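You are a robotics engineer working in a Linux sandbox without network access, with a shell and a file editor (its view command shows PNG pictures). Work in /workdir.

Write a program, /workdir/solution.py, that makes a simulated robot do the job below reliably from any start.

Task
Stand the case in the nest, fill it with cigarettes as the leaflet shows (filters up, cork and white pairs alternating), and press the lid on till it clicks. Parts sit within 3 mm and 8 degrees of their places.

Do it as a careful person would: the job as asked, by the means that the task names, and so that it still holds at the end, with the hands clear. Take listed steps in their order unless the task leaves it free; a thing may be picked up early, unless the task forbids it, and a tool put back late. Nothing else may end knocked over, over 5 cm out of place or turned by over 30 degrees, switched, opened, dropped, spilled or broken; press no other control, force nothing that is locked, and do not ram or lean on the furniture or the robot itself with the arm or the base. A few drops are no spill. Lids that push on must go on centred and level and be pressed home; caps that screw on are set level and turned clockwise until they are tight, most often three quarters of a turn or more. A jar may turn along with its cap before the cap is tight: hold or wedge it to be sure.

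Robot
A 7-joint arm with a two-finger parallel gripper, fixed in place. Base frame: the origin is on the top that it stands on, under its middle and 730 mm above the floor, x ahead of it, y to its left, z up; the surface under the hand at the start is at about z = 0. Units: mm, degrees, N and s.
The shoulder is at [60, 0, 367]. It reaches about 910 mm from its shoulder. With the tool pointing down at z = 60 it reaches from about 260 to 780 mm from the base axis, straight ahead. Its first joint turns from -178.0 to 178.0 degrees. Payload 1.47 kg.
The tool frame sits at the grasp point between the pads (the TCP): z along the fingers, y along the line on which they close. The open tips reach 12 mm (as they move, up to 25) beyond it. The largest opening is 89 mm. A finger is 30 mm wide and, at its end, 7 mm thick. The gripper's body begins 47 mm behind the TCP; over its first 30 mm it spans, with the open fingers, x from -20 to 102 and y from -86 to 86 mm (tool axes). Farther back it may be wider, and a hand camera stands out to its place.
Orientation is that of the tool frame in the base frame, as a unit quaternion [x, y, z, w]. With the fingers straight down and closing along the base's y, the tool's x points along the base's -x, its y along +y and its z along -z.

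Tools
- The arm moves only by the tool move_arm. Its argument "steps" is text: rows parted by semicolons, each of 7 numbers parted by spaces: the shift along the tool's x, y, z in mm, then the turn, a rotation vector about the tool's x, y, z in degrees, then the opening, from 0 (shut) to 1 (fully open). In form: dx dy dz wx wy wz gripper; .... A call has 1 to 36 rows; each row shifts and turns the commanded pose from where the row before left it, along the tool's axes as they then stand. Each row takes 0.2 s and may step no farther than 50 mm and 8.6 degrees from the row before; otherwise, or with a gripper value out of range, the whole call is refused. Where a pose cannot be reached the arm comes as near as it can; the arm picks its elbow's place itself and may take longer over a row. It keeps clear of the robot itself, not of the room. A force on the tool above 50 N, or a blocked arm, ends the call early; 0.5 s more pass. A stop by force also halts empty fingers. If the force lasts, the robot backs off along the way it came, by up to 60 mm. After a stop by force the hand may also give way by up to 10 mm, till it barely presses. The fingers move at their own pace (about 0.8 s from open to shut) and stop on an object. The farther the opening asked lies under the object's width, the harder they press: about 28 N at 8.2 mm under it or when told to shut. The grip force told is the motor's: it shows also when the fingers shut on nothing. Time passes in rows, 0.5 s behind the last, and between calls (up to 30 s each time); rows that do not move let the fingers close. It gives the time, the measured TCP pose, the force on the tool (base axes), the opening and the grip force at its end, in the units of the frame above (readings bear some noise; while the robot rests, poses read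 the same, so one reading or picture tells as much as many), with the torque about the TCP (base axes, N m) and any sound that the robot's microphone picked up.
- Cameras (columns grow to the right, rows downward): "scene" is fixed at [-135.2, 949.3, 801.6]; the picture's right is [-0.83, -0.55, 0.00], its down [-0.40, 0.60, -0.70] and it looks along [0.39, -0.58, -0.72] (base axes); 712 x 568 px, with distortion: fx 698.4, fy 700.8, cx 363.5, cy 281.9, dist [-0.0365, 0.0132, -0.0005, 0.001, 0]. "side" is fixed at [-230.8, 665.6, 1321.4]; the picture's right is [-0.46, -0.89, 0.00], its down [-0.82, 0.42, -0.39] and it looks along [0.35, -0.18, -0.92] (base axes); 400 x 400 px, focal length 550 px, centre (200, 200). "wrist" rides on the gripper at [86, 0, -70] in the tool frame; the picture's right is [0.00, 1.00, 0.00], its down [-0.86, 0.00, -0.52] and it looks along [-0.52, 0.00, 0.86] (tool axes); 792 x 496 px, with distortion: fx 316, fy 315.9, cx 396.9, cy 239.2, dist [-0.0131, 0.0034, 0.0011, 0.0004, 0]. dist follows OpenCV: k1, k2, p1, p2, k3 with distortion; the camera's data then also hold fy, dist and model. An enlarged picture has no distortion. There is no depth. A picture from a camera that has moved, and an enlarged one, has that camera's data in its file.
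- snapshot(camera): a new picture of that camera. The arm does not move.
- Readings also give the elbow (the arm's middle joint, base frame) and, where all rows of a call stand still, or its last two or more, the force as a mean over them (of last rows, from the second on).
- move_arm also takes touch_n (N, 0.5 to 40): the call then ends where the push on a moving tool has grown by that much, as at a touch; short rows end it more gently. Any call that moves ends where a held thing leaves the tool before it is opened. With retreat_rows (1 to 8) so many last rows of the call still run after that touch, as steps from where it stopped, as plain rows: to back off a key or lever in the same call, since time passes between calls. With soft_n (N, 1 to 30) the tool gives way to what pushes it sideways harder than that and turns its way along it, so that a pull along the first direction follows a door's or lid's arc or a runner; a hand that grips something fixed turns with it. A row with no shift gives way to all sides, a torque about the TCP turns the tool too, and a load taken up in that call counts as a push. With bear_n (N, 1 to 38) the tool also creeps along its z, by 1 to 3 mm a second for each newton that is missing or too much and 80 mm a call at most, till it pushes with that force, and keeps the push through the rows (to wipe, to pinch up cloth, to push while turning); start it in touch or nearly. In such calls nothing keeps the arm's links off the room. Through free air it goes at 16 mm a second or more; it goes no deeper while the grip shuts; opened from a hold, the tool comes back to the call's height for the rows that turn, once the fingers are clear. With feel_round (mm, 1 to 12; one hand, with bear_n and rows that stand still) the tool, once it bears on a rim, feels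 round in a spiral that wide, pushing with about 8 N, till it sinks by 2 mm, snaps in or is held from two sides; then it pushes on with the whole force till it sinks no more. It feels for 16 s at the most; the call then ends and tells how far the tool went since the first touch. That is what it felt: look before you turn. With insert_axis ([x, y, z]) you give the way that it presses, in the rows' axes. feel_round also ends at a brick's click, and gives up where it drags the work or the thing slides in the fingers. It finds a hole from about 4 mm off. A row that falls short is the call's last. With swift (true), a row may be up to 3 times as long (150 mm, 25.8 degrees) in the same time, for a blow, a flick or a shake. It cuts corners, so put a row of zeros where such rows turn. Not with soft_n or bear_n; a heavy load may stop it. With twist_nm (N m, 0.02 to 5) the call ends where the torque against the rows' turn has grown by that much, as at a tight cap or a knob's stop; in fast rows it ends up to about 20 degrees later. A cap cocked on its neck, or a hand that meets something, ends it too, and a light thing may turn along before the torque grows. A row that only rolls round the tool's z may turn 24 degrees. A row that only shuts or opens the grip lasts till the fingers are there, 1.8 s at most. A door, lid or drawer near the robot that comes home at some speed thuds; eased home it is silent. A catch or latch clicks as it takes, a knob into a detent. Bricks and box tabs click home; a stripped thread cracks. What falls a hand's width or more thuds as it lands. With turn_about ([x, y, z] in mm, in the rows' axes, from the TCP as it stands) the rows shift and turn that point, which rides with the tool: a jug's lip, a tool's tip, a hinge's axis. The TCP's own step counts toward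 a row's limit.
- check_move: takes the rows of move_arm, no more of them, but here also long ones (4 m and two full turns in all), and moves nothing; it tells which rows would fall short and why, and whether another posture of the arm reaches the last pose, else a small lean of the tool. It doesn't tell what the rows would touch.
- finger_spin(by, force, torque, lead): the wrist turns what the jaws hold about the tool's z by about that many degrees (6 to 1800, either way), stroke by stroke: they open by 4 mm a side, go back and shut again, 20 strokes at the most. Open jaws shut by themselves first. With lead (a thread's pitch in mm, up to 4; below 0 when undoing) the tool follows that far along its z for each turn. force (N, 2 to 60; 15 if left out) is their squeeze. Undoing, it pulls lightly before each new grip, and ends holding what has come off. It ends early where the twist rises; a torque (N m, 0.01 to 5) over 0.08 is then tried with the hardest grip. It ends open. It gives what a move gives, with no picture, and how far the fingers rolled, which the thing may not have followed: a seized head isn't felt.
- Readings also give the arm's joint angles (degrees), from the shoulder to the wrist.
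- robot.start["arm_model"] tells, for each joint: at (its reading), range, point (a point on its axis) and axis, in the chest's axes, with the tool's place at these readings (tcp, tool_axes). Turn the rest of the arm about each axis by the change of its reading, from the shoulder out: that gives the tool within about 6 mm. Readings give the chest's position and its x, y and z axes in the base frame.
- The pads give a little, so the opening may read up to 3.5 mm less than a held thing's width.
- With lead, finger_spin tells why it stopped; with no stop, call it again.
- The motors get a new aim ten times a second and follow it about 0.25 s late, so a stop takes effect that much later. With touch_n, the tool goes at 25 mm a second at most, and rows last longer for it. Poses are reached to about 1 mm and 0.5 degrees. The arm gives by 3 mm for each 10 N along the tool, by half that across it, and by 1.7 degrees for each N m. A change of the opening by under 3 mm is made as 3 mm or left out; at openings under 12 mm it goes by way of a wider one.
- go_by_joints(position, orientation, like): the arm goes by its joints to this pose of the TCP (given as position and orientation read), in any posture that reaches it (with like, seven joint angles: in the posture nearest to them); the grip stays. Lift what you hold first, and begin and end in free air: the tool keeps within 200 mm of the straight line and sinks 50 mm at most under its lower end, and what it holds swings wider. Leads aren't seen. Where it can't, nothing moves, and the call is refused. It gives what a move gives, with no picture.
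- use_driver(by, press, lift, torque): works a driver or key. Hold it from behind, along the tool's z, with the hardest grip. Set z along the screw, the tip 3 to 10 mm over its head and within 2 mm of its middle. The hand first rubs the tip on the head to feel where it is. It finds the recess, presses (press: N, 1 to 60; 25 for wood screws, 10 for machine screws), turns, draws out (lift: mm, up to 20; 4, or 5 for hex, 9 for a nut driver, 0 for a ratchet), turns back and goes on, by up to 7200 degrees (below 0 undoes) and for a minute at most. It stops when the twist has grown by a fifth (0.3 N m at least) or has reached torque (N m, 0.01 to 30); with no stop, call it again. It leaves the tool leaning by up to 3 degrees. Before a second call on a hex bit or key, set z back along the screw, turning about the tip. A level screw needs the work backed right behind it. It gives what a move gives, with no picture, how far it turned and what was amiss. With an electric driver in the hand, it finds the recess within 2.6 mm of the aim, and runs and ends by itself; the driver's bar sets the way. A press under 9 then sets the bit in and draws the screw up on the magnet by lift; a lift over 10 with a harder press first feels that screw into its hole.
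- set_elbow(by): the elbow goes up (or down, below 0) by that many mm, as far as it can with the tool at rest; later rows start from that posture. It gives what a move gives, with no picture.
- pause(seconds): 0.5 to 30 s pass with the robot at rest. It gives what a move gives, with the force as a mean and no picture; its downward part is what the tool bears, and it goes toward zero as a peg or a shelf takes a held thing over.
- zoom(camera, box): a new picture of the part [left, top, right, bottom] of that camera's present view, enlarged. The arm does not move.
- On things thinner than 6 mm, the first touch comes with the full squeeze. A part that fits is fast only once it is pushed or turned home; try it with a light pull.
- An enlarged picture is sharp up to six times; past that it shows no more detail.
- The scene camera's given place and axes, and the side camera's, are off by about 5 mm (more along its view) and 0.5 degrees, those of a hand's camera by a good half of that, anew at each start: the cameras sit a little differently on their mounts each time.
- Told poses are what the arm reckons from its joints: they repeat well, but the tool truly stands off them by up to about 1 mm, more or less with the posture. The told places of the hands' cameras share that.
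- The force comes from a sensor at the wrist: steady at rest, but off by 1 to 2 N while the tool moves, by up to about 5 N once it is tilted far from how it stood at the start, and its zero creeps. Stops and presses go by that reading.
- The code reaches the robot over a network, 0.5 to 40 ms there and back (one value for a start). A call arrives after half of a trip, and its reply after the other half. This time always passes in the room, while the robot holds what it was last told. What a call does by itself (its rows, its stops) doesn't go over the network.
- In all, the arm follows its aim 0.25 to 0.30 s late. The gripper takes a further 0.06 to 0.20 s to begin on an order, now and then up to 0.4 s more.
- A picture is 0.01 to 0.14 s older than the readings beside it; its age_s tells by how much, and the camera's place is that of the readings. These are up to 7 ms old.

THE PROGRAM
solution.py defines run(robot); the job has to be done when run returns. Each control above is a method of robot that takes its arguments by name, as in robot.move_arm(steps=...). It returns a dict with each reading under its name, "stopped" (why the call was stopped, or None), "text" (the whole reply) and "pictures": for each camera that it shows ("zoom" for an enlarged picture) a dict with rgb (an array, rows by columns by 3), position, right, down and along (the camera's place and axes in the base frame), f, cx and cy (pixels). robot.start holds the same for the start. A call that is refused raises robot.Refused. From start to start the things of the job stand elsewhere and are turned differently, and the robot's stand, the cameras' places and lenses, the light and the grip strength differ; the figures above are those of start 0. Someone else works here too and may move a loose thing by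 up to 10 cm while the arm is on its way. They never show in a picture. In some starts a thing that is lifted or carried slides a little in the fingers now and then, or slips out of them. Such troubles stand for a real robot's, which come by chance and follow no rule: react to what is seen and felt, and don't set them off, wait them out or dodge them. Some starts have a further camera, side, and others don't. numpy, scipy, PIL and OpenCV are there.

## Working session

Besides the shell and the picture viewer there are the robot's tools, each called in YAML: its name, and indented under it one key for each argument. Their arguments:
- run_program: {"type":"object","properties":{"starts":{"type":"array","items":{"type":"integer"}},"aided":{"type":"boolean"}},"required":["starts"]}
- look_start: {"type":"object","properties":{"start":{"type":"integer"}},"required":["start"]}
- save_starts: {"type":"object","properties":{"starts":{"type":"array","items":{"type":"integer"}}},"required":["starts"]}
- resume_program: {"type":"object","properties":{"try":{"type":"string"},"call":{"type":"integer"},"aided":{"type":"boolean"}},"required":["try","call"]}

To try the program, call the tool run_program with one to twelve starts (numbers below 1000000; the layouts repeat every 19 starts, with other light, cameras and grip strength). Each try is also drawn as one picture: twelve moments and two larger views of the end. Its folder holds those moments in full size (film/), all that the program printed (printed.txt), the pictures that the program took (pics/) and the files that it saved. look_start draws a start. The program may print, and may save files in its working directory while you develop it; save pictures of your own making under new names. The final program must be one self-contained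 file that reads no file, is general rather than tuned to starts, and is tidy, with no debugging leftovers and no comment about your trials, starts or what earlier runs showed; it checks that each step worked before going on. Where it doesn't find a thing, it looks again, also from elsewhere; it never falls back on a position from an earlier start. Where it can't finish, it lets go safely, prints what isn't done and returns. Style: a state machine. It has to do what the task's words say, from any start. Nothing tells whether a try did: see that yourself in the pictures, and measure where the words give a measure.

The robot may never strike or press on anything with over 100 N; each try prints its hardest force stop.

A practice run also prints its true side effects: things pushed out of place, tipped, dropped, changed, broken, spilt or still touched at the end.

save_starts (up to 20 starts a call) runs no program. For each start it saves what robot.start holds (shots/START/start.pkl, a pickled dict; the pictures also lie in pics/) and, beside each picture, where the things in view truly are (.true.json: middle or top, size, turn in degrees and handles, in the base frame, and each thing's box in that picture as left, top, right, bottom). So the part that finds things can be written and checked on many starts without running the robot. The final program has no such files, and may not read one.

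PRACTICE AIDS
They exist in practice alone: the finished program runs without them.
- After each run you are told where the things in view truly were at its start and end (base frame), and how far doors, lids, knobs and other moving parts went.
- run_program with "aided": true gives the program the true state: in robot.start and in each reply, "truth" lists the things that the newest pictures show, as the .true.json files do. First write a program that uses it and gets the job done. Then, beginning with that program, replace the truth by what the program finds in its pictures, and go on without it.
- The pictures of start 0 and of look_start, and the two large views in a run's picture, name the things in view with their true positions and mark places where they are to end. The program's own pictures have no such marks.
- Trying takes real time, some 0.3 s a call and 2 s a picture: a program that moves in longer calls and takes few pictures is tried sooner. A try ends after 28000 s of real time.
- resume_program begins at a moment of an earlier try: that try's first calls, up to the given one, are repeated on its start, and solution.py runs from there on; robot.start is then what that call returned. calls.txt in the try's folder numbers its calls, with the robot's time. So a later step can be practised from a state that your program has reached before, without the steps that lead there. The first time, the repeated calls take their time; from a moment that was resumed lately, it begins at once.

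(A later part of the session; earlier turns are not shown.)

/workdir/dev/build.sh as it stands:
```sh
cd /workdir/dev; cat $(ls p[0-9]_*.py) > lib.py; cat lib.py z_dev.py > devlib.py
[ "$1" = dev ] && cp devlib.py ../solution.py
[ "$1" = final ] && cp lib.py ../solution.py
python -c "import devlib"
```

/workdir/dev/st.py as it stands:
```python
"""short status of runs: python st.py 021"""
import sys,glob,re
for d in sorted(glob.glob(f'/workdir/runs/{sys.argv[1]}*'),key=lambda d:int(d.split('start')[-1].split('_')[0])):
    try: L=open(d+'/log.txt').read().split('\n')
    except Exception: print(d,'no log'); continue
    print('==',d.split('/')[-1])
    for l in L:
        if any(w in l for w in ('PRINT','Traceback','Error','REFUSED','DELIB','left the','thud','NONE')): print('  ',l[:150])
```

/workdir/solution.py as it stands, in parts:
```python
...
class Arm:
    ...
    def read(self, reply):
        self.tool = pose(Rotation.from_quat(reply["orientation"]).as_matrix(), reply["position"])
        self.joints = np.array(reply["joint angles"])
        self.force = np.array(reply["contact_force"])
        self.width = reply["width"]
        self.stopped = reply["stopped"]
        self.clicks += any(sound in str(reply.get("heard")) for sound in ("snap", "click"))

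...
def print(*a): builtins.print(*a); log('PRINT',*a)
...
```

run_program:
  starts: [109,110,111,112,113,114,115,116]
  aided: true

```text
start 109: the program ran to its end; ended at 555 s after 354 calls; force stops 0; side effects: none; picture: runs/028_start109/film.png
truly, at the start (base frame, mm): packing nest middle [315.0, 407.0, 18.0], turned 54.0 degrees; cigarette case middle [372.0, 188.0, 43.0], turned 161.0 degrees; cork-tipped cigarette middle [225.0, 730.0, 61.0], turned 90.0 degrees; cork-tipped cigarette middle [225.0, 675.0, 61.0], turned 90.0 degrees; cork-tipped cigarette middle [225.0, 620.0, 61.0], turned 90.0 degrees; cork-tipped cigarette middle [305.0, 730.0, 61.0], turned 90.0 degrees; cork-tipped cigarette middle [305.0, 675.0, 61.0], turned 90.0 degrees; cork-tipped cigarette middle [305.0, 620.0, 61.0], turned 90.0 degrees; white-tipped cigarette middle [305.0, 275.0, 61.0], turned 90.0 degrees; white-tipped cigarette middle [305.0, 225.0, 61.0], turned 90.0 degrees; white-tipped cigarette middle [305.0, 175.0, 61.0], turned 90.0 degrees; white-tipped cigarette middle [305.0, 125.0, 61.0], turned 90.0 degrees; case lid middle [240.0, 252.0, 29.0], turned 149.0 degrees; cork tip stand middle [265.0, 675.0, 23.0], turned -90.0 degrees; white tip stand middle [265.0, 200.0, 23.0], turned -90.0 degrees
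truly, at the end (base frame, mm): packing nest middle [315.0, 407.0, 18.0], turned 54.0 degrees; cigarette case middle [316.0, 407.0, 50.0], turned -126.0 degrees; cork-tipped cigarette middle [307.0, 383.0, 68.0], turned 69.0 degrees; cork-tipped cigarette middle [322.0, 403.0, 68.0], turned 69.0 degrees; cork-tipped cigarette middle [337.0, 424.0, 68.0], turned 71.0 degrees; cork-tipped cigarette middle [297.0, 390.0, 68.0], turned 67.0 degrees; cork-tipped cigarette middle [311.0, 411.0, 68.0], turned 68.0 degrees; cork-tipped cigarette middle [326.0, 431.0, 68.0], turned 72.0 degrees; white-tipped cigarette middle [304.0, 400.0, 68.0], turned 113.0 degrees; white-tipped cigarette middle [314.0, 393.0, 68.0], turned 113.0 degrees; white-tipped cigarette middle [319.0, 421.0, 68.0], turned 145.0 degrees; white-tipped cigarette middle [329.0, 414.0, 68.0], turned 129.0 degrees; case lid middle [316.0, 407.0, 99.0], turned 54.0 degrees; case leaflet middle [559.0, 463.0, 133.0], turned -92.0 degrees; white tip stand middle [265.0, 200.0, 23.0], turned -90.0 degrees; cork tip stand middle [266.0, 675.0, 23.0], turned -90.0 degrees
fetch: the case is not where it was seen
fetch: the cork cigarette is not where it was seen
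fetch: the cork cigarette is not where it was seen
Done: the case is filled and shut.
calls 355 cpu 87 mem 249

start 110: the program ran to its end; ended at 562 s after 369 calls; force stops 0; side effects: none; picture: runs/028_start110/film.png
truly, at the start (base frame, mm): packing nest middle [256.0, 391.0, 18.0], turned -74.0 degrees; cigarette case middle [167.0, 690.0, 36.0], turned 79.0 degrees; cork-tipped cigarette middle [333.0, 127.0, 61.0], turned -88.0 degrees; cork-tipped cigarette middle [331.0, 182.0, 61.0], turned -88.0 degrees; cork-tipped cigarette middle [329.0, 237.0, 61.0], turned -88.0 degrees; cork-tipped cigarette middle [253.0, 125.0, 61.0], turned -88.0 degrees; cork-tipped cigarette middle [251.0, 180.0, 61.0], turned -88.0 degrees; cork-tipped cigarette middle [249.0, 235.0, 61.0], turned -88.0 degrees; white-tipped cigarette middle [245.0, 575.0, 61.0], turned -90.0 degrees; white-tipped cigarette middle [245.0, 625.0, 61.0], turned -90.0 degrees; white-tipped cigarette middle [245.0, 675.0, 61.0], turned -90.0 degrees; white-tipped cigarette middle [245.0, 725.0, 61.0], turned -90.0 degrees; case lid middle [306.0, 719.0, 29.0], turned 155.0 degrees; case leaflet middle [-7.0, 446.0, 133.0], turned 88.0 degrees; white tip stand middle [285.0, 650.0, 23.0], turned 90.0 degrees; cork tip stand middle [291.0, 181.0, 23.0], turned 92.0 degrees
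truly, at the end (base frame, mm): packing nest middle [256.0, 391.0, 18.0], turned -74.0 degrees; cigarette case middle [256.0, 391.0, 50.0], turned -73.0 degrees; cork-tipped cigarette middle [249.0, 389.0, 68.0], turned -58.0 degrees; cork-tipped cigarette middle [256.0, 366.0, 68.0], turned -19.0 degrees; cork-tipped cigarette middle [269.0, 368.0, 68.0], turned -73.0 degrees; cork-tipped cigarette middle [242.0, 413.0, 68.0], turned -58.0 degrees; cork-tipped cigarette middle [254.0, 418.0, 68.0], turned -74.0 degrees; cork-tipped cigarette middle [261.0, 393.0, 68.0], turned -81.0 degrees; white-tipped cigarette middle [246.0, 401.0, 68.0], turned -88.0 degrees; white-tipped cigarette middle [259.0, 405.0, 68.0], turned -103.0 degrees; white-tipped cigarette middle [253.0, 377.0, 68.0], turned -121.0 degrees; white-tipped cigarette middle [265.0, 381.0, 68.0], turned -104.0 degrees; case lid middle [256.0, 391.0, 98.0], turned 107.0 degrees; case leaflet middle [-7.0, 446.0, 133.0], turned 88.0 degrees; cork tip stand middle [291.0, 181.0, 23.0], turned 92.0 degrees; white tip stand middle [285.0, 650.0, 23.0], turned 90.0 degrees
deliver: the nest is not where it was seen
fetch: the cork cigarette is not where it was seen
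fetch: the white cigarette is not where it was seen
Done: the case is filled and shut.
calls 370 cpu 89 mem 258

start 111: the program ran to its end; ended at 540 s after 354 calls; force stops 0; side effects: none; picture: runs/028_start111/film.png
truly, at the start (base frame, mm): packing nest middle [516.0, 153.0, 18.0], turned -6.0 degrees; cigarette case middle [335.0, -203.0, 42.0], turned 109.0 degrees; cork-tipped cigarette middle [675.0, 357.0, 61.0], turned 45.0 degrees; cork-tipped cigarette middle [636.0, 318.0, 61.0], turned 45.0 degrees; cork-tipped cigarette middle [597.0, 279.0, 61.0], turned 45.0 degrees; cork-tipped cigarette middle [732.0, 301.0, 61.0], turned 45.0 degrees; cork-tipped cigarette middle [693.0, 262.0, 61.0], turned 45.0 degrees; cork-tipped cigarette middle [654.0, 223.0, 61.0], turned 45.0 degrees; white-tipped cigarette middle [410.0, -21.0, 61.0], turned 45.0 degrees; white-tipped cigarette middle [375.0, -56.0, 61.0], turned 45.0 degrees; white-tipped cigarette middle [339.0, -92.0, 61.0], turned 45.0 degrees; white-tipped cigarette middle [304.0, -127.0, 61.0], turned 45.0 degrees; case lid middle [478.0, -60.0, 24.0], turned -13.0 degrees; cork tip stand middle [665.0, 290.0, 23.0], turned -135.0 degrees
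truly, at the end (base frame, mm): packing nest middle [516.0, 153.0, 18.0], turned -6.0 degrees; cigarette case middle [517.0, 152.0, 50.0], turned 174.0 degrees; cork-tipped cigarette middle [491.0, 149.0, 68.0], turned 39.0 degrees; cork-tipped cigarette middle [515.0, 146.0, 68.0], turned 38.0 degrees; cork-tipped cigarette middle [540.0, 143.0, 68.0], turned 39.0 degrees; cork-tipped cigarette middle [492.0, 161.0, 68.0], turned 39.0 degrees; cork-tipped cigarette middle [517.0, 158.0, 68.0], turned 53.0 degrees; cork-tipped cigarette middle [542.0, 156.0, 68.0], turned 52.0 degrees; white-tipped cigarette middle [503.0, 148.0, 68.0], turned 83.0 degrees; white-tipped cigarette middle [530.0, 157.0, 68.0], turned 83.0 degrees; white-tipped cigarette middle [528.0, 145.0, 68.0], turned 95.0 degrees; case lid middle [517.0, 152.0, 98.0], turned 174.0 degrees; case leaflet middle [744.0, -32.0, 133.0], turned -133.0 degrees; cork tip stand middle [665.0, 290.0, 23.0], turned -135.0 degrees; white tip stand middle [329.0, -46.0, 23.0], turned -135.0 degrees
fetch: the case is not where it was seen
fetch: the cork cigarette is not where it was seen
fetch: the white cigarette is not where it was seen
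Done: the case is filled and shut.
calls 355 cpu 90 mem 253

start 112: the program ran to its end; ended at 547 s after 343 calls; force stops 0; side effects: none; picture: runs/028_start112/film.png
truly, at the start (base frame, mm): packing nest middle [254.0, 407.0, 18.0], turned 85.0 degrees; cigarette case middle [363.0, 738.0, 41.0], turned 8.0 degrees; cork-tipped cigarette middle [325.0, 120.0, 61.0], turned -90.0 degrees; cork-tipped cigarette middle [325.0, 175.0, 61.0], turned -90.0 degrees; cork-tipped cigarette middle [325.0, 230.0, 61.0], turned -90.0 degrees; cork-tipped cigarette middle [245.0, 120.0, 61.0], turned -90.0 degrees; cork-tipped cigarette middle [245.0, 175.0, 61.0], turned -90.0 degrees; cork-tipped cigarette middle [245.0, 230.0, 61.0], turned -90.0 degrees; white-tipped cigarette middle [187.0, 599.0, 61.0], turned -96.0 degrees; white-tipped cigarette middle [192.0, 649.0, 61.0], turned -96.0 degrees; white-tipped cigarette middle [197.0, 698.0, 61.0], turned -96.0 degrees; white-tipped cigarette middle [203.0, 748.0, 61.0], turned -96.0 degrees; case lid middle [343.0, 657.0, 24.0], turned -31.0 degrees; case leaflet middle [15.0, 473.0, 133.0], turned 88.0 degrees; cork tip stand middle [285.0, 175.0, 23.0], turned 90.0 degrees; white tip stand middle [235.0, 669.0, 23.0], turned 84.0 degrees
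truly, at the end (base frame, mm): packing nest middle [254.0, 407.0, 18.0], turned 85.0 degrees; cigarette case middle [254.0, 408.0, 50.0], turned -95.0 degrees; cork-tipped cigarette middle [249.0, 408.0, 68.0], turned -49.0 degrees; cork-tipped cigarette middle [246.0, 383.0, 68.0], turned -51.0 degrees; cork-tipped cigarette middle [258.0, 382.0, 68.0], turned -84.0 degrees; cork-tipped cigarette middle [251.0, 433.0, 68.0], turned -50.0 degrees; cork-tipped cigarette middle [263.0, 432.0, 68.0], turned -68.0 degrees; cork-tipped cigarette middle [261.0, 408.0, 68.0], turned -103.0 degrees; white-tipped cigarette middle [250.0, 421.0, 68.0], turned -125.0 degrees; white-tipped cigarette middle [262.0, 419.0, 68.0], turned -126.0 degrees; white-tipped cigarette middle [247.0, 395.0, 68.0], turned -112.0 degrees; white-tipped cigarette middle [259.0, 394.0, 68.0], turned -110.0 degrees; case lid middle [254.0, 408.0, 98.0], turned -95.0 degrees; case leaflet middle [15.0, 473.0, 133.0], turned 88.0 degrees; cork tip stand middle [285.0, 175.0, 23.0], turned 90.0 degrees; white tip stand middle [235.0, 669.0, 23.0], turned 84.0 degrees
deliver: the nest is not where it was seen
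fetch: the cork cigarette is not where it was seen
fetch: the white cigarette is not where it was seen
Done: the case is filled and shut.
calls 344 cpu 87 mem 266

start 113: the program ran to its end; ended at 704 s after 446 calls; force stops 0; side effects: none; picture: runs/028_start113/film.png
truly, at the start (base frame, mm): packing nest middle [336.0, 385.0, 18.0], turned 115.0 degrees; cigarette case middle [169.0, 716.0, 42.0], turned 161.0 degrees; cork-tipped cigarette middle [325.0, 120.0, 61.0], turned -90.0 degrees; cork-tipped cigarette middle [325.0, 175.0, 61.0], turned -90.0 degrees; cork-tipped cigarette middle [325.0, 230.0, 61.0], turned -90.0 degrees; cork-tipped cigarette middle [245.0, 120.0, 61.0], turned -90.0 degrees; cork-tipped cigarette middle [245.0, 175.0, 61.0], turned -90.0 degrees; cork-tipped cigarette middle [245.0, 230.0, 61.0], turned -90.0 degrees; white-tipped cigarette middle [244.0, 602.0, 61.0], turned -90.0 degrees; white-tipped cigarette middle [244.0, 652.0, 61.0], turned -90.0 degrees; white-tipped cigarette middle [245.0, 702.0, 61.0], turned -90.0 degrees; white-tipped cigarette middle [245.0, 752.0, 61.0], turned -90.0 degrees; case lid middle [385.0, 699.0, 25.0], turned -136.0 degrees; case leaflet middle [20.0, 521.0, 133.0], turned 90.0 degrees; cork tip stand middle [285.0, 175.0, 23.0], turned 90.0 degrees
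truly, at the end (base frame, mm): packing nest middle [336.0, 385.0, 18.0], turned 115.0 degrees; cigarette case middle [336.0, 385.0, 50.0], turned 115.0 degrees; cork-tipped cigarette middle [330.0, 382.0, 68.0], turned 133.0 degrees; cork-tipped cigarette middle [321.0, 405.0, 68.0], turned -65.0 degrees; cork-tipped cigarette middle [332.0, 411.0, 68.0], turned -80.0 degrees; cork-tipped cigarette middle [341.0, 359.0, 68.0], turned -64.0 degrees; cork-tipped cigarette middle [353.0, 365.0, 68.0], turned -84.0 degrees; cork-tipped cigarette middle [342.0, 387.0, 68.0], turned -79.0 degrees; white-tipped cigarette middle [336.0, 371.0, 68.0], turned -111.0 degrees; white-tipped cigarette middle [347.0, 377.0, 68.0], turned -107.0 degrees; white-tipped cigarette middle [326.0, 394.0, 68.0], turned -110.0 degrees; white-tipped cigarette middle [336.0, 400.0, 68.0], turned 160.0 degrees; case lid middle [336.0, 385.0, 98.0], turned -65.0 degrees; cork tip stand middle [285.0, 175.0, 23.0], turned 90.0 degrees; case leaflet middle [20.0, 521.0, 133.0], turned 90.0 degrees; white tip stand middle [285.0, 677.0, 23.0], turned 90.0 degrees
deliver: the nest is not where it was seen
fetch: the cork cigarette is not where it was seen
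deliver: the thing slipped out of the fingers
fetch: the white cigarette is not where it was seen
deliver: the thing slipped out of the fingers
deliver: the thing slipped out of the fingers
Done: the case is filled and shut.
calls 447 cpu 109 mem 252

start 114: the program ran to its end; ended at 551 s after 363 calls; force stops 0; side effects: none; picture: runs/028_start114/film.png
truly, at the start (base frame, mm): packing nest middle [264.0, 480.0, 18.0], turned -153.0 degrees; cigarette case middle [237.0, 216.0, 47.0], turned -38.0 degrees; cork-tipped cigarette middle [225.0, 730.0, 61.0], turned 90.0 degrees; cork-tipped cigarette middle [225.0, 675.0, 61.0], turned 90.0 degrees; cork-tipped cigarette middle [225.0, 620.0, 61.0], turned 90.0 degrees; cork-tipped cigarette middle [305.0, 730.0, 61.0], turned 90.0 degrees; cork-tipped cigarette middle [305.0, 675.0, 61.0], turned 90.0 degrees; cork-tipped cigarette middle [305.0, 620.0, 61.0], turned 90.0 degrees; white-tipped cigarette middle [305.0, 275.0, 61.0], turned 90.0 degrees; white-tipped cigarette middle [305.0, 225.0, 61.0], turned 90.0 degrees; white-tipped cigarette middle [305.0, 175.0, 61.0], turned 90.0 degrees; white-tipped cigarette middle [305.0, 125.0, 61.0], turned 90.0 degrees; case lid middle [380.0, 94.0, 18.0], turned -85.0 degrees; white tip stand middle [265.0, 200.0, 23.0], turned -90.0 degrees
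truly, at the end (base frame, mm): packing nest middle [264.0, 480.0, 18.0], turned -153.0 degrees; cigarette case middle [264.0, 480.0, 50.0], turned 28.0 degrees; white-tipped cigarette middle [272.0, 492.0, 68.0], turned 154.0 degrees; white-tipped cigarette middle [278.0, 480.0, 68.0], turned 102.0 degrees; white-tipped cigarette middle [250.0, 479.0, 68.0], turned 132.0 degrees; white-tipped cigarette middle [256.0, 469.0, 68.0], turned 132.0 degrees; case lid middle [264.0, 480.0, 98.0], turned -152.0 degrees; case leaflet middle [534.0, 347.0, 133.0], turned -88.0 degrees; cork tip stand middle [266.0, 675.0, 23.0], turned -90.0 degrees; white tip stand middle [265.0, 199.0, 23.0], turned -90.0 degrees
deliver: the nest is not where it was seen
fetch: the cork cigarette is not where it was seen
fetch: the white cigarette is not where it was seen
fetch: the arm was stopped on its way
Done: the case is filled and shut.
calls 364 cpu 92 mem 252

start 115: the program ran to its end; ended at 540 s after 378 calls; force stops 0; side effects: none; picture: runs/028_start115/film.png
truly, at the start (base frame, mm): packing nest middle [235.0, 339.0, 18.0], turned 83.0 degrees; cigarette case middle [269.0, 160.0, 47.0], turned -79.0 degrees; cork-tipped cigarette middle [218.0, 614.0, 61.0], turned 93.0 degrees; cork-tipped cigarette middle [220.0, 559.0, 61.0], turned 93.0 degrees; cork-tipped cigarette middle [223.0, 504.0, 61.0], turned 93.0 degrees; cork-tipped cigarette middle [298.0, 618.0, 61.0], turned 93.0 degrees; cork-tipped cigarette middle [300.0, 563.0, 61.0], turned 93.0 degrees; cork-tipped cigarette middle [303.0, 508.0, 61.0], turned 93.0 degrees; white-tipped cigarette middle [355.0, 131.0, 61.0], turned 75.0 degrees; white-tipped cigarette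 middle [342.0, 83.0, 61.0], turned 75.0 degrees; white-tipped cigarette middle [330.0, 35.0, 61.0], turned 75.0 degrees; white-tipped cigarette middle [317.0, -14.0, 61.0], turned 75.0 degrees; case lid middle [390.0, 0.0, 24.0], turned -49.0 degrees; white tip stand middle [297.0, 69.0, 23.0], turned -105.0 degrees; case leaflet middle [563.0, 319.0, 133.0], turned -89.0 degrees; filter flannel middle [375.0, -153.0, 20.0], its own corners [[363.0, -158.0, 1.0], [298.0, -240.0, 10.0], [328.0, -241.0, 41.0], [498.0, -91.0, 1.0]], 26% lying open
truly, at the end (base frame, mm): packing nest middle [235.0, 339.0, 18.0], turned 83.0 degrees; cigarette case middle [236.0, 339.0, 50.0], turned -97.0 degrees; cork-tipped cigarette middle [228.0, 315.0, 68.0], turned 84.0 degrees; cork-tipped cigarette middle [230.0, 339.0, 68.0], turned 83.0 degrees; cork-tipped cigarette middle [233.0, 364.0, 68.0], turned 84.0 degrees; cork-tipped cigarette middle [240.0, 313.0, 68.0], turned 68.0 degrees; cork-tipped cigarette middle [243.0, 338.0, 68.0], turned 98.0 degrees; cork-tipped cigarette middle [246.0, 364.0, 68.0], turned 114.0 degrees; white-tipped cigarette middle [242.0, 326.0, 68.0], turned 98.0 degrees; white-tipped cigarette middle [229.0, 327.0, 68.0], turned 114.0 degrees; white-tipped cigarette middle [245.0, 351.0, 68.0], turned 128.0 degrees; white-tipped cigarette middle [232.0, 353.0, 68.0], turned 129.0 degrees; case lid middle [237.0, 340.0, 99.0], turned -97.0 degrees; cork tip stand middle [262.0, 561.0, 23.0], turned -87.0 degrees; case leaflet middle [563.0, 319.0, 133.0], turned -89.0 degrees; white tip stand middle [297.0, 69.0, 23.0], turned -105.0 degrees
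fetch: the case is not where it was seen
fetch: the cork cigarette is not where it was seen
fetch: the cork cigarette is not where it was seen
Done: the case is filled and shut.
calls 379 cpu 96 mem 252

start 116: the program ran to its end; ended at 534 s after 346 calls; force stops 0; side effects: none; picture: runs/028_start116/film.png
truly, at the start (base frame, mm): packing nest middle [456.0, 121.0, 18.0], turned -79.0 degrees; cigarette case middle [279.0, -61.0, 47.0], turned -157.0 degrees; cork-tipped cigarette middle [675.0, 357.0, 61.0], turned 45.0 degrees; cork-tipped cigarette middle [636.0, 318.0, 61.0], turned 45.0 degrees; cork-tipped cigarette middle [597.0, 279.0, 61.0], turned 45.0 degrees; cork-tipped cigarette middle [732.0, 301.0, 61.0], turned 45.0 degrees; cork-tipped cigarette middle [693.0, 262.0, 61.0], turned 45.0 degrees; cork-tipped cigarette middle [654.0, 223.0, 61.0], turned 45.0 degrees; white-tipped cigarette middle [410.0, -21.0, 61.0], turned 45.0 degrees; white-tipped cigarette middle [375.0, -57.0, 61.0], turned 45.0 degrees; white-tipped cigarette middle [339.0, -92.0, 61.0], turned 45.0 degrees; white-tipped cigarette middle [304.0, -127.0, 61.0], turned 45.0 degrees; case lid middle [396.0, -136.0, 24.0], turned 19.0 degrees; white tip stand middle [329.0, -46.0, 23.0], turned -135.0 degrees; cork tip stand middle [665.0, 290.0, 23.0], turned -135.0 degrees
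truly, at the end (base frame, mm): packing nest middle [456.0, 121.0, 18.0], turned -79.0 degrees; cigarette case middle [456.0, 120.0, 50.0], turned 102.0 degrees; cork-tipped cigarette middle [454.0, 94.0, 68.0], turned 21.0 degrees; cork-tipped cigarette middle [449.0, 120.0, 68.0], turned 26.0 degrees; cork-tipped cigarette middle [444.0, 143.0, 68.0], turned 42.0 degrees; cork-tipped cigarette middle [467.0, 97.0, 68.0], turned 22.0 degrees; cork-tipped cigarette middle [462.0, 121.0, 68.0], turned 43.0 degrees; cork-tipped cigarette middle [457.0, 145.0, 68.0], turned 57.0 degrees; case lid middle [456.0, 120.0, 98.0], turned -78.0 degrees; white tip stand middle [329.0, -46.0, 23.0], turned -135.0 degrees; case leaflet middle [705.0, -70.0, 133.0], turned -132.0 degrees; cork tip stand middle [665.0, 290.0, 23.0], turned -135.0 degrees
fetch: the case is not where it was seen
fetch: the cork cigarette is not where it was seen
fetch: the white cigarette is not where it was seen
Done: the case is filled and shut.
calls 347 cpu 88 mem 249
```

```bash
cd /workdir/dev && cat chk.py; python chk.py 028; python st.py 028 | cut -c1-220 | head -70
```

```text
"""end state from the recorded truth of aided runs: python chk.py 022"""
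import sys,glob,numpy as np
from rp import records
for d in sorted(glob.glob(f'/workdir/runs/{sys.argv[1]}*'),key=lambda d:int(d.split('start')[-1].split('_')[0])):
    run=d.split('/')[-1]; R=records(run,decode=False); T=[]
    for _,_,r in R:
        t=r.get('truth')
        if t is not None: T.append([x for x in (t['things'] if isinstance(t,dict) else t) if 'centre' in x])
    if not T: continue
    first,last={},{}
    for t in T:
        for x in t: first.setdefault(x['name'],x); last[x['name']]=x
    c=last['cigarette case']; a=np.radians(c['yaw']); cells={}
    for t in T:
        cs=[x for x in t if x['name']=='cigarette case']
        if not cs: continue
        for x in t:
            if 'tipped' in x['name']:
                p=np.array(x['centre'])-cs[0]['centre']; u,v=p[0]*np.cos(a)+p[1]*np.sin(a),-p[0]*np.sin(a)+p[1]*np.cos(a)
                if abs(u)<32 and abs(v)<13 and abs(p[2]-18)<3: cells[round(u/12.6),int(np.sign(v))]=x['name'][0]+('!' if x['tilt']>20 else '')
    moved={n:round(float(np.linalg.norm(np.subtract(first[n]['centre'],last[n]['centre'])))) for n in first if 'tipped' not in n and n not in('cigarette case','case lid')}
    print(run,''.join(cells.get((i,j),'-') for j in(-1,1) for i in range(-2,3)),'lid',last['case lid']['centre'][2],last['case lid']['tilt'],{k:v for k,v in moved.items() if v>2})
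028_start109 cwcwccwcwc lid 99.0 0 {}
028_start110 cwcwccwcwc lid 98.0 0 {}
028_start111 cwcwccwcwc lid 98.0 0 {}
028_start112 cwcwccwcwc lid 98.0 0 {}
028_start113 cwcwccwcwc lid 98.0 0 {}
028_start114 cwcwccwcwc lid 98.0 0 {}
028_start115 cwcwccwcwc lid 99.0 0 {}
028_start116 cwcwccwcwc lid 98.0 0 {}
== 028_start109
   [47] PRINT SHIFT case [ 12.  -11.4   0. ]
   [51] PRINT fetch: the case is not where it was seen
   [99] PRINT SHIFT cork stand [19.4  9.2  0. ]
   [101] PRINT fetch: the cork cigarette is not where it was seen
   [187] PRINT SHIFT cork stand [ 4.7 24.6  0. ]
   [189] PRINT fetch: the cork cigarette is not where it was seen
   [301] choose lid 2 NONE 0.8s
   [301] choose lid 36 NONE 0.6s
   [354] PRINT Done: the case is filled and shut.
== 028_start110
   [49] PRINT SHIFT nest [ 93.  -26.8   0. ]
   [59] PRINT deliver: the nest is not where it was seen
   [148] PRINT SHIFT cork stand [-16.2   4.1   0. ]
   [169] PRINT fetch: the cork cigarette is not where it was seen
   [254] PRINT SHIFT white stand [-76.4 -61.8   0. ]
   [256] PRINT fetch: the white cigarette is not where it was seen
   [315] choose lid 2 NONE 0.1s
   [315] choose lid 36 NONE 0.0s
   [369] PRINT Done: the case is filled and shut.
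== 028_start111
   [49] PRINT SHIFT case [-34.2 -19.2   0. ]
   [53] PRINT fetch: the case is not where it was seen
   [85] PRINT SHIFT cork stand [ 39.8 -25.3   0. ]
   [89] PRINT fetch: the cork cigarette is not where it was seen
   [217] PRINT SHIFT white stand [-33.   -1.3   0. ]
   [219] PRINT fetch: the white cigarette is not where it was seen
   [354] PRINT Done: the case is filled and shut.
== 028_start112
   [47] PRINT SHIFT nest [ 8.6 50.7  0. ]
   [57] PRINT deliver: the nest is not where it was seen
   [141] PRINT SHIFT cork stand [ 20.9 -55.5   0. ]
   [143] PRINT fetch: the cork cigarette is not where it was seen
   [252] PRINT SHIFT white stand [-12.1  -9.7   0. ]
   [254] PRINT fetch: the white cigarette is not where it was seen
   [343] PRINT Done: the case is filled and shut.
== 028_start113
   [45] PRINT SHIFT nest [ 6.7 40.7  0. ]
   [55] PRINT deliver: the nest is not where it was seen
   [100] PRINT SHIFT cork stand [-46.7  58.7   0. ]
   [102] PRINT fetch: the cork cigarette is not where it was seen
   [141]   REPLY move_arm stopped in row 10: the held thing left the tool [352.5, 284.9, 288.9] | None [0.1, 0.2, 0.0] 4.7
   [142] PRINT deliver: the thing slipped out of the fingers
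   [246] PRINT SHIFT white stand [-74.9  35.1   0. ]
   [248] PRINT fetch: the white cigarette is not where it was seen
   [306]   REPLY move_arm stopped in row 11: the held thing left the tool [325.5, 512.3, 288.5] | thud [-0.2, 0.6, -0.1] 5.3
   [307] PRINT deliver: the thing slipped out of the fingers
   [316] choose white cigarette 24 NONE 0.7s
   [316] choose white cigarette 120 NONE 0.7s
   [370] choose lid 2 NONE 0.2s
   [370] choose lid 36 NONE 0.0s
   [397]   REPLY move_arm stopped in row 4: the held thing left the tool [549.4, 67.2, 190.1] | None [0.1, 0.2, -0.2] 63.2
   [398] PRINT deliver: the thing slipped out of the fingers
   [446] PRINT Done: the case is filled and shut.
== 028_start114
   [47] PRINT SHIFT nest [-29.  -62.7   0. ]
   [57] PRINT deliver: the nest is not where it was seen
   [110] PRINT SHIFT cork stand [-71.6 -24.9   0. ]
   [112] PRINT fetch: the cork cigarette is not where it was seen
   [277] PRINT SHIFT white stand [68.8 37.2  0. ]
   [279] PRINT fetch: the white cigarette is not where it was seen
   [322] PRINT fetch: the arm was stopped on its way
   [363] PRINT Done: the case is filled and shut.
== 028_start115
   [47] PRINT SHIFT case [-66.3  38.9   0. ]
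   [49] PRINT fetch: the case is not where it was seen
   [111] PRINT SHIFT cork stand [29.6  6.4  0. ]
   [113] PRINT fetch: the cork cigarette is not where it was seen
   [212] PRINT SHIFT cork stand [-20.7  13.8   0. ]
   [214] PRINT fetch: the cork cigarette is not where it was seen
```

```bash
cd /workdir/dev && grep -n "^\[3[12][0-9]\]" ../runs/028_start114/log.txt | cut -c1-230; sed -n 318,328p ../runs/028_start114/calls.txt | cut -c1-300; cat p2_arm.py | sed -n 60,199p
```

```text
162:[311] incell white cigarette [272.6 490.2  67.8] tilt 0.3 moved [ 0.1 -0.4 -0.1] 0.3deg q0.98 m0.67 err [ 0.6 -0.8 -0.2] tilt 0
163:[315]   target case [265.4 478.7  50.1] tilt 0.0 moved [ 1.  -0.4  0.2] 1.0deg q0.88 m0.72 err [ 1.4 -0.3  0.1] tilt 0
164:[315] inspect 10 0.4s
165:[319] untwist [ 19.4  -6.5  -0.9 158.8  -0.7  27.5  53. ]
166:[321] identify lid [380.9  92.5  18.1] tilt 89.3 moved [-0.3 -0.3 -0.3] 1.1deg q0.87 m0.89 err [ 0.9 -1.5  0.1] tilt 90
167:[321] choose lid 2 w72/88 skew 0 lean 22/67 head 5/-63 to [265.4 478.7  74.1] 1.0s
168:[322]   REPLY move_arm stopped in row 13: the arm was blocked (arm near the robot's body) [357.8, 90.2, 166.7] | None [0.4, 1.2, 0.4] 88.8
169:[322] PRINT fetch: the arm was stopped on its way
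170:[327] identify lid [381.   93.5  18. ] tilt 88.9 moved [ 0.2  1.  -0.1] 0.8deg q0.89 m0.90 err [ 1.  -0.5  0. ] tilt 90
171:[327] choose lid 2 w72/88 skew 0 lean 21/67 head 5/-63 to [265.4 478.7  74.1] 0.9s
172:[329] confirm lid [381.9  92.6  18. ] tilt 88.9 moved [ 0.8 -0.9 -0.1] 0.2deg q0.90 m1.02 err [ 1.9 -1.4 -0. ] tilt 90
318 464.9 s move_arm
319 466.4 s go_by_joints
320 470.2 s move_arm
321 470.2 s zoom
322 476.4 s move_arm
323 477.7 s move_arm
324 479.1 s move_arm
325 479.1 s zoom
326 482.5 s move_arm
327 482.5 s zoom
328 490.6 s move_arm
        for k, angle in enumerate(joints - self.rest):
            points[k], directions[k] = axes @ self.points[k] + place, axes @ self.axes[k]
            axes = axes @ turn(self.axes[k] * angle)
            place = points[k] - axes @ self.points[k]
        return pose(axes, place) @ self.tool, points, directions

    def solve(self, goal, joints, rounds=8):
        """Joint angles for the pose that are near the given ones; None where the arm is not at ease."""
        for _ in range(rounds):
            tool, points, axes = self.forward(joints)
            error = np.r_[(goal[:3, 3] - tool[:3, 3]) / 300, cv2.Rodrigues(goal[:3, :3] @ tool[:3, :3].T)[0][:, 0]]
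            if np.linalg.norm(error) < 0.003:
                return joints if ((joints > EASY_LOW) & (joints < EASY_HIGH)).all() else None
            jacobian = np.vstack([np.cross(axes, tool[:3, 3] - points).T / 300, axes.T])
            step = jacobian.T @ np.linalg.solve(jacobian @ jacobian.T + 1e-4 * np.eye(6), error)
            joints = joints + np.degrees(step) * min(1, 0.35 / np.abs(step).max())
        return None

    def plain_posture(self, goal):
        """Joint angles for the pose with the elbow up, or None."""
        azimuth = bearing(goal[:3, 3] - self.shoulder)
        roll = wrap(azimuth - bearing(np.cross(UP, goal[:3, 1])))
        return self.solve(goal, np.array([azimuth, 15, 0, 115, 0, 50, roll]), rounds=25)

    def links(self, joints):
        """Balls that cover the elbow, the forearm and the wrist."""
        tool, points, axes = self.forward(joints)
        forearm = points[4] - np.linspace(0, 340, 9)[:, None] * axes[4]
        wrist = carry(tool, [(0, 0, -190), (0, 0, -225), (0, 0, -260)])
        return np.c_[np.vstack([points[3], forearm, wrist]), np.r_[68, 64, 64, np.full(7, 56), 44, 50, 50]]

    def swing(self, start, goal):
        """Poses that go round the shoulder from start to goal and keep the last joint off its stop."""
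        def polar(frame):
            out = frame[:3, 3] - self.shoulder
            axes = turn([0, 0, -bearing(out)]) @ frame[:3, :3]
            lean = turn_onto(-UP, axes[:, 2])
            return np.r_[bearing(out), np.hypot(*out[:2]), frame[2, 3], bearing(lean.T @ axes[:, 0]), turn_vector(lean)]

        def part_way(s):
            azimuth, radius, height, heading, *lean = a + (b - a) * s
            place = np.r_[self.shoulder[:2], height] + level(azimuth) * radius
            return pose(turn([0, 0, azimuth]) @ turn(lean) @ hand_axes(heading), place)

        a, b = polar(start), polar(goal)
        steps = np.array([gap(part_way(s), part_way(s + 0.125)) for s in np.arange(8) / 8]).max(0) * 8
        count = int(max(1, np.ceil(steps[0] / 40), np.ceil(steps[1] / 7.5)))
        return [part_way(s) for s in np.arange(1, count + 1) / count]


class Arm:
    """Moves the tool along lists of poses and keeps the newest readings."""

    def __init__(self, robot):
        self.robot = robot
        self.kinematics = Kinematics(robot.start)
        self.clicks = 0
        self.holding = False
        self.read(robot.start)
        self.aim, self.opening = self.tool, min(self.width, FULL_OPENING)

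    @property
    def frame(self):
        """The pose on which a held thing rides."""
        return self.tool

    def read(self, reply):
        self.tool = pose(Rotation.from_quat(reply["orientation"]).as_matrix(), reply["position"])
        self.joints = np.array(reply["joint angles"])
        self.force = np.array(reply["contact_force"])
        self.width = reply["width"]
        self.stopped = reply["stopped"]
        self.clicks += any(sound in str(reply.get("heard")) for sound in ("snap", "click"))

    def rows(self, poses):
        rows = []
        for before, after in zip([self.aim] + poses, poses):
            step = inverse(before) @ after
            numbers = [*step[:3, 3], *turn_vector(step[:3, :3]), min(1, self.opening / FULL_OPENING)]
            rows.append(" ".join(f"{number:.4f}" for number in numbers))
        return "; ".join(rows)

    def follow(self, poses, **options):
        """Go through the poses; False where the robot stopped early.

        The rows count from the commanded pose, which is not told. aim estimates it: a reading in free air
        scatters round it, and after a stop it lies where the tool got."""
        while poses:
            poses = line(self.aim, poses[0], 48, 8.4) + poses[1:]
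            part, poses = poses[:36], poses[36:]
            self.read(self.robot.move_arm(steps=self.rows(part), **options))
            distance, angle = gap(self.tool, part[-1])
            stopped = self.stopped or distance > 15 or angle > 4
            free = np.linalg.norm(self.force) < 5
            if stopped or (free and (distance > 2.5 or angle > 1)):
                self.aim = self.tool
            else:
                self.aim = between(part[-1], self.tool, 0.3 * free)
            if self.holding:
                self.check_hold(stopped)
            if stopped:
                return False
        return True

    def check_hold(self, wait):
        """Raise Dropped if the fingers have closed on nothing; wait gives them the time to do so."""
        if wait:
            self.rest()
        if self.width < self.opening + 1.3:
            self.holding = False
            raise Dropped("the thing slipped out of the fingers")

    def move(self, goal, step=25.0, **options):
        """Take the tool straight to the goal; False where it was stopped."""
        return self.follow(line(self.aim, goal, step), **options)

    def slide(self, by, step=25.0, **options):
        return self.move(shifted(self.aim, by), step, **options)

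    def open_to(self, opening):
        self.holding, self.opening = False, opening
        self.follow([self.aim])

    def grip(self, width, squeeze):
        """Shut the fingers on a thing of that width; False where they found something else."""
        self.open_to(width - squeeze)
        self.holding = self.opening + squeeze / 2 < self.width < width + squeeze * 0.6
        return self.holding

    def rest(self, seconds=0.5):
        self.read(self.robot.pause(seconds=seconds))

    def untwist(self, goal, like):
        """Go by the joints to a pose in free air, and end in the posture like."""
        with contextlib.suppress(self.robot.Refused):
            self.read(self.robot.go_by_joints(position=goal[:3, 3].tolist(), like=like.tolist(),
                                              orientation=Rotation.from_matrix(goal[:3, :3]).as_quat().tolist()))
            self.aim = self.tool
```

```bash
cd /workdir/dev && sh build.sh final && cd .. && wc -l solution.py && grep -n -i "DEV ONLY\|pickle\|open(\|truth\|TODO\|debug" solution.py; sed -n 1,40p solution.py; python -c "import ast,sys; ast.parse(open('solution.py').read()); print('ok')"; md5sum solution.py
```

```text
2330 solution.py
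"""Stand a cigarette case in its nest, fill it as the leaflet shows and press the lid on.

Lengths are in mm, angles in degrees and forces in N. A pose is a 4 x 4 matrix in the base frame.
"""
import contextlib
import copy
import functools
import itertools

import cv2
import numpy as np
from scipy.spatial.transform import Rotation


class Setback(Exception):
    """A step did not work; the job looks again and tries anew."""


class Dropped(Setback):
    """The thing in the fingers is gone."""


# ---------------------------------------------------------------- geometry

UP = np.array([0.0, 0.0, 1.0])


def turn(vector):
    return cv2.Rodrigues(np.radians(np.asarray(vector, float)))[0]


def turn_vector(matrix):
    return Rotation.from_matrix(matrix).as_rotvec(degrees=True)


def turn_onto(a, b):
    """The shortest turn that takes direction a to direction b."""
    axis = np.cross(a, b)
    sine = np.linalg.norm(axis)
    return turn(axis / max(sine, 1e-9) * np.degrees(np.arctan2(sine, a @ b)))
ok
3fc48712d52a1916afbd3c466584770c  solution.py
```

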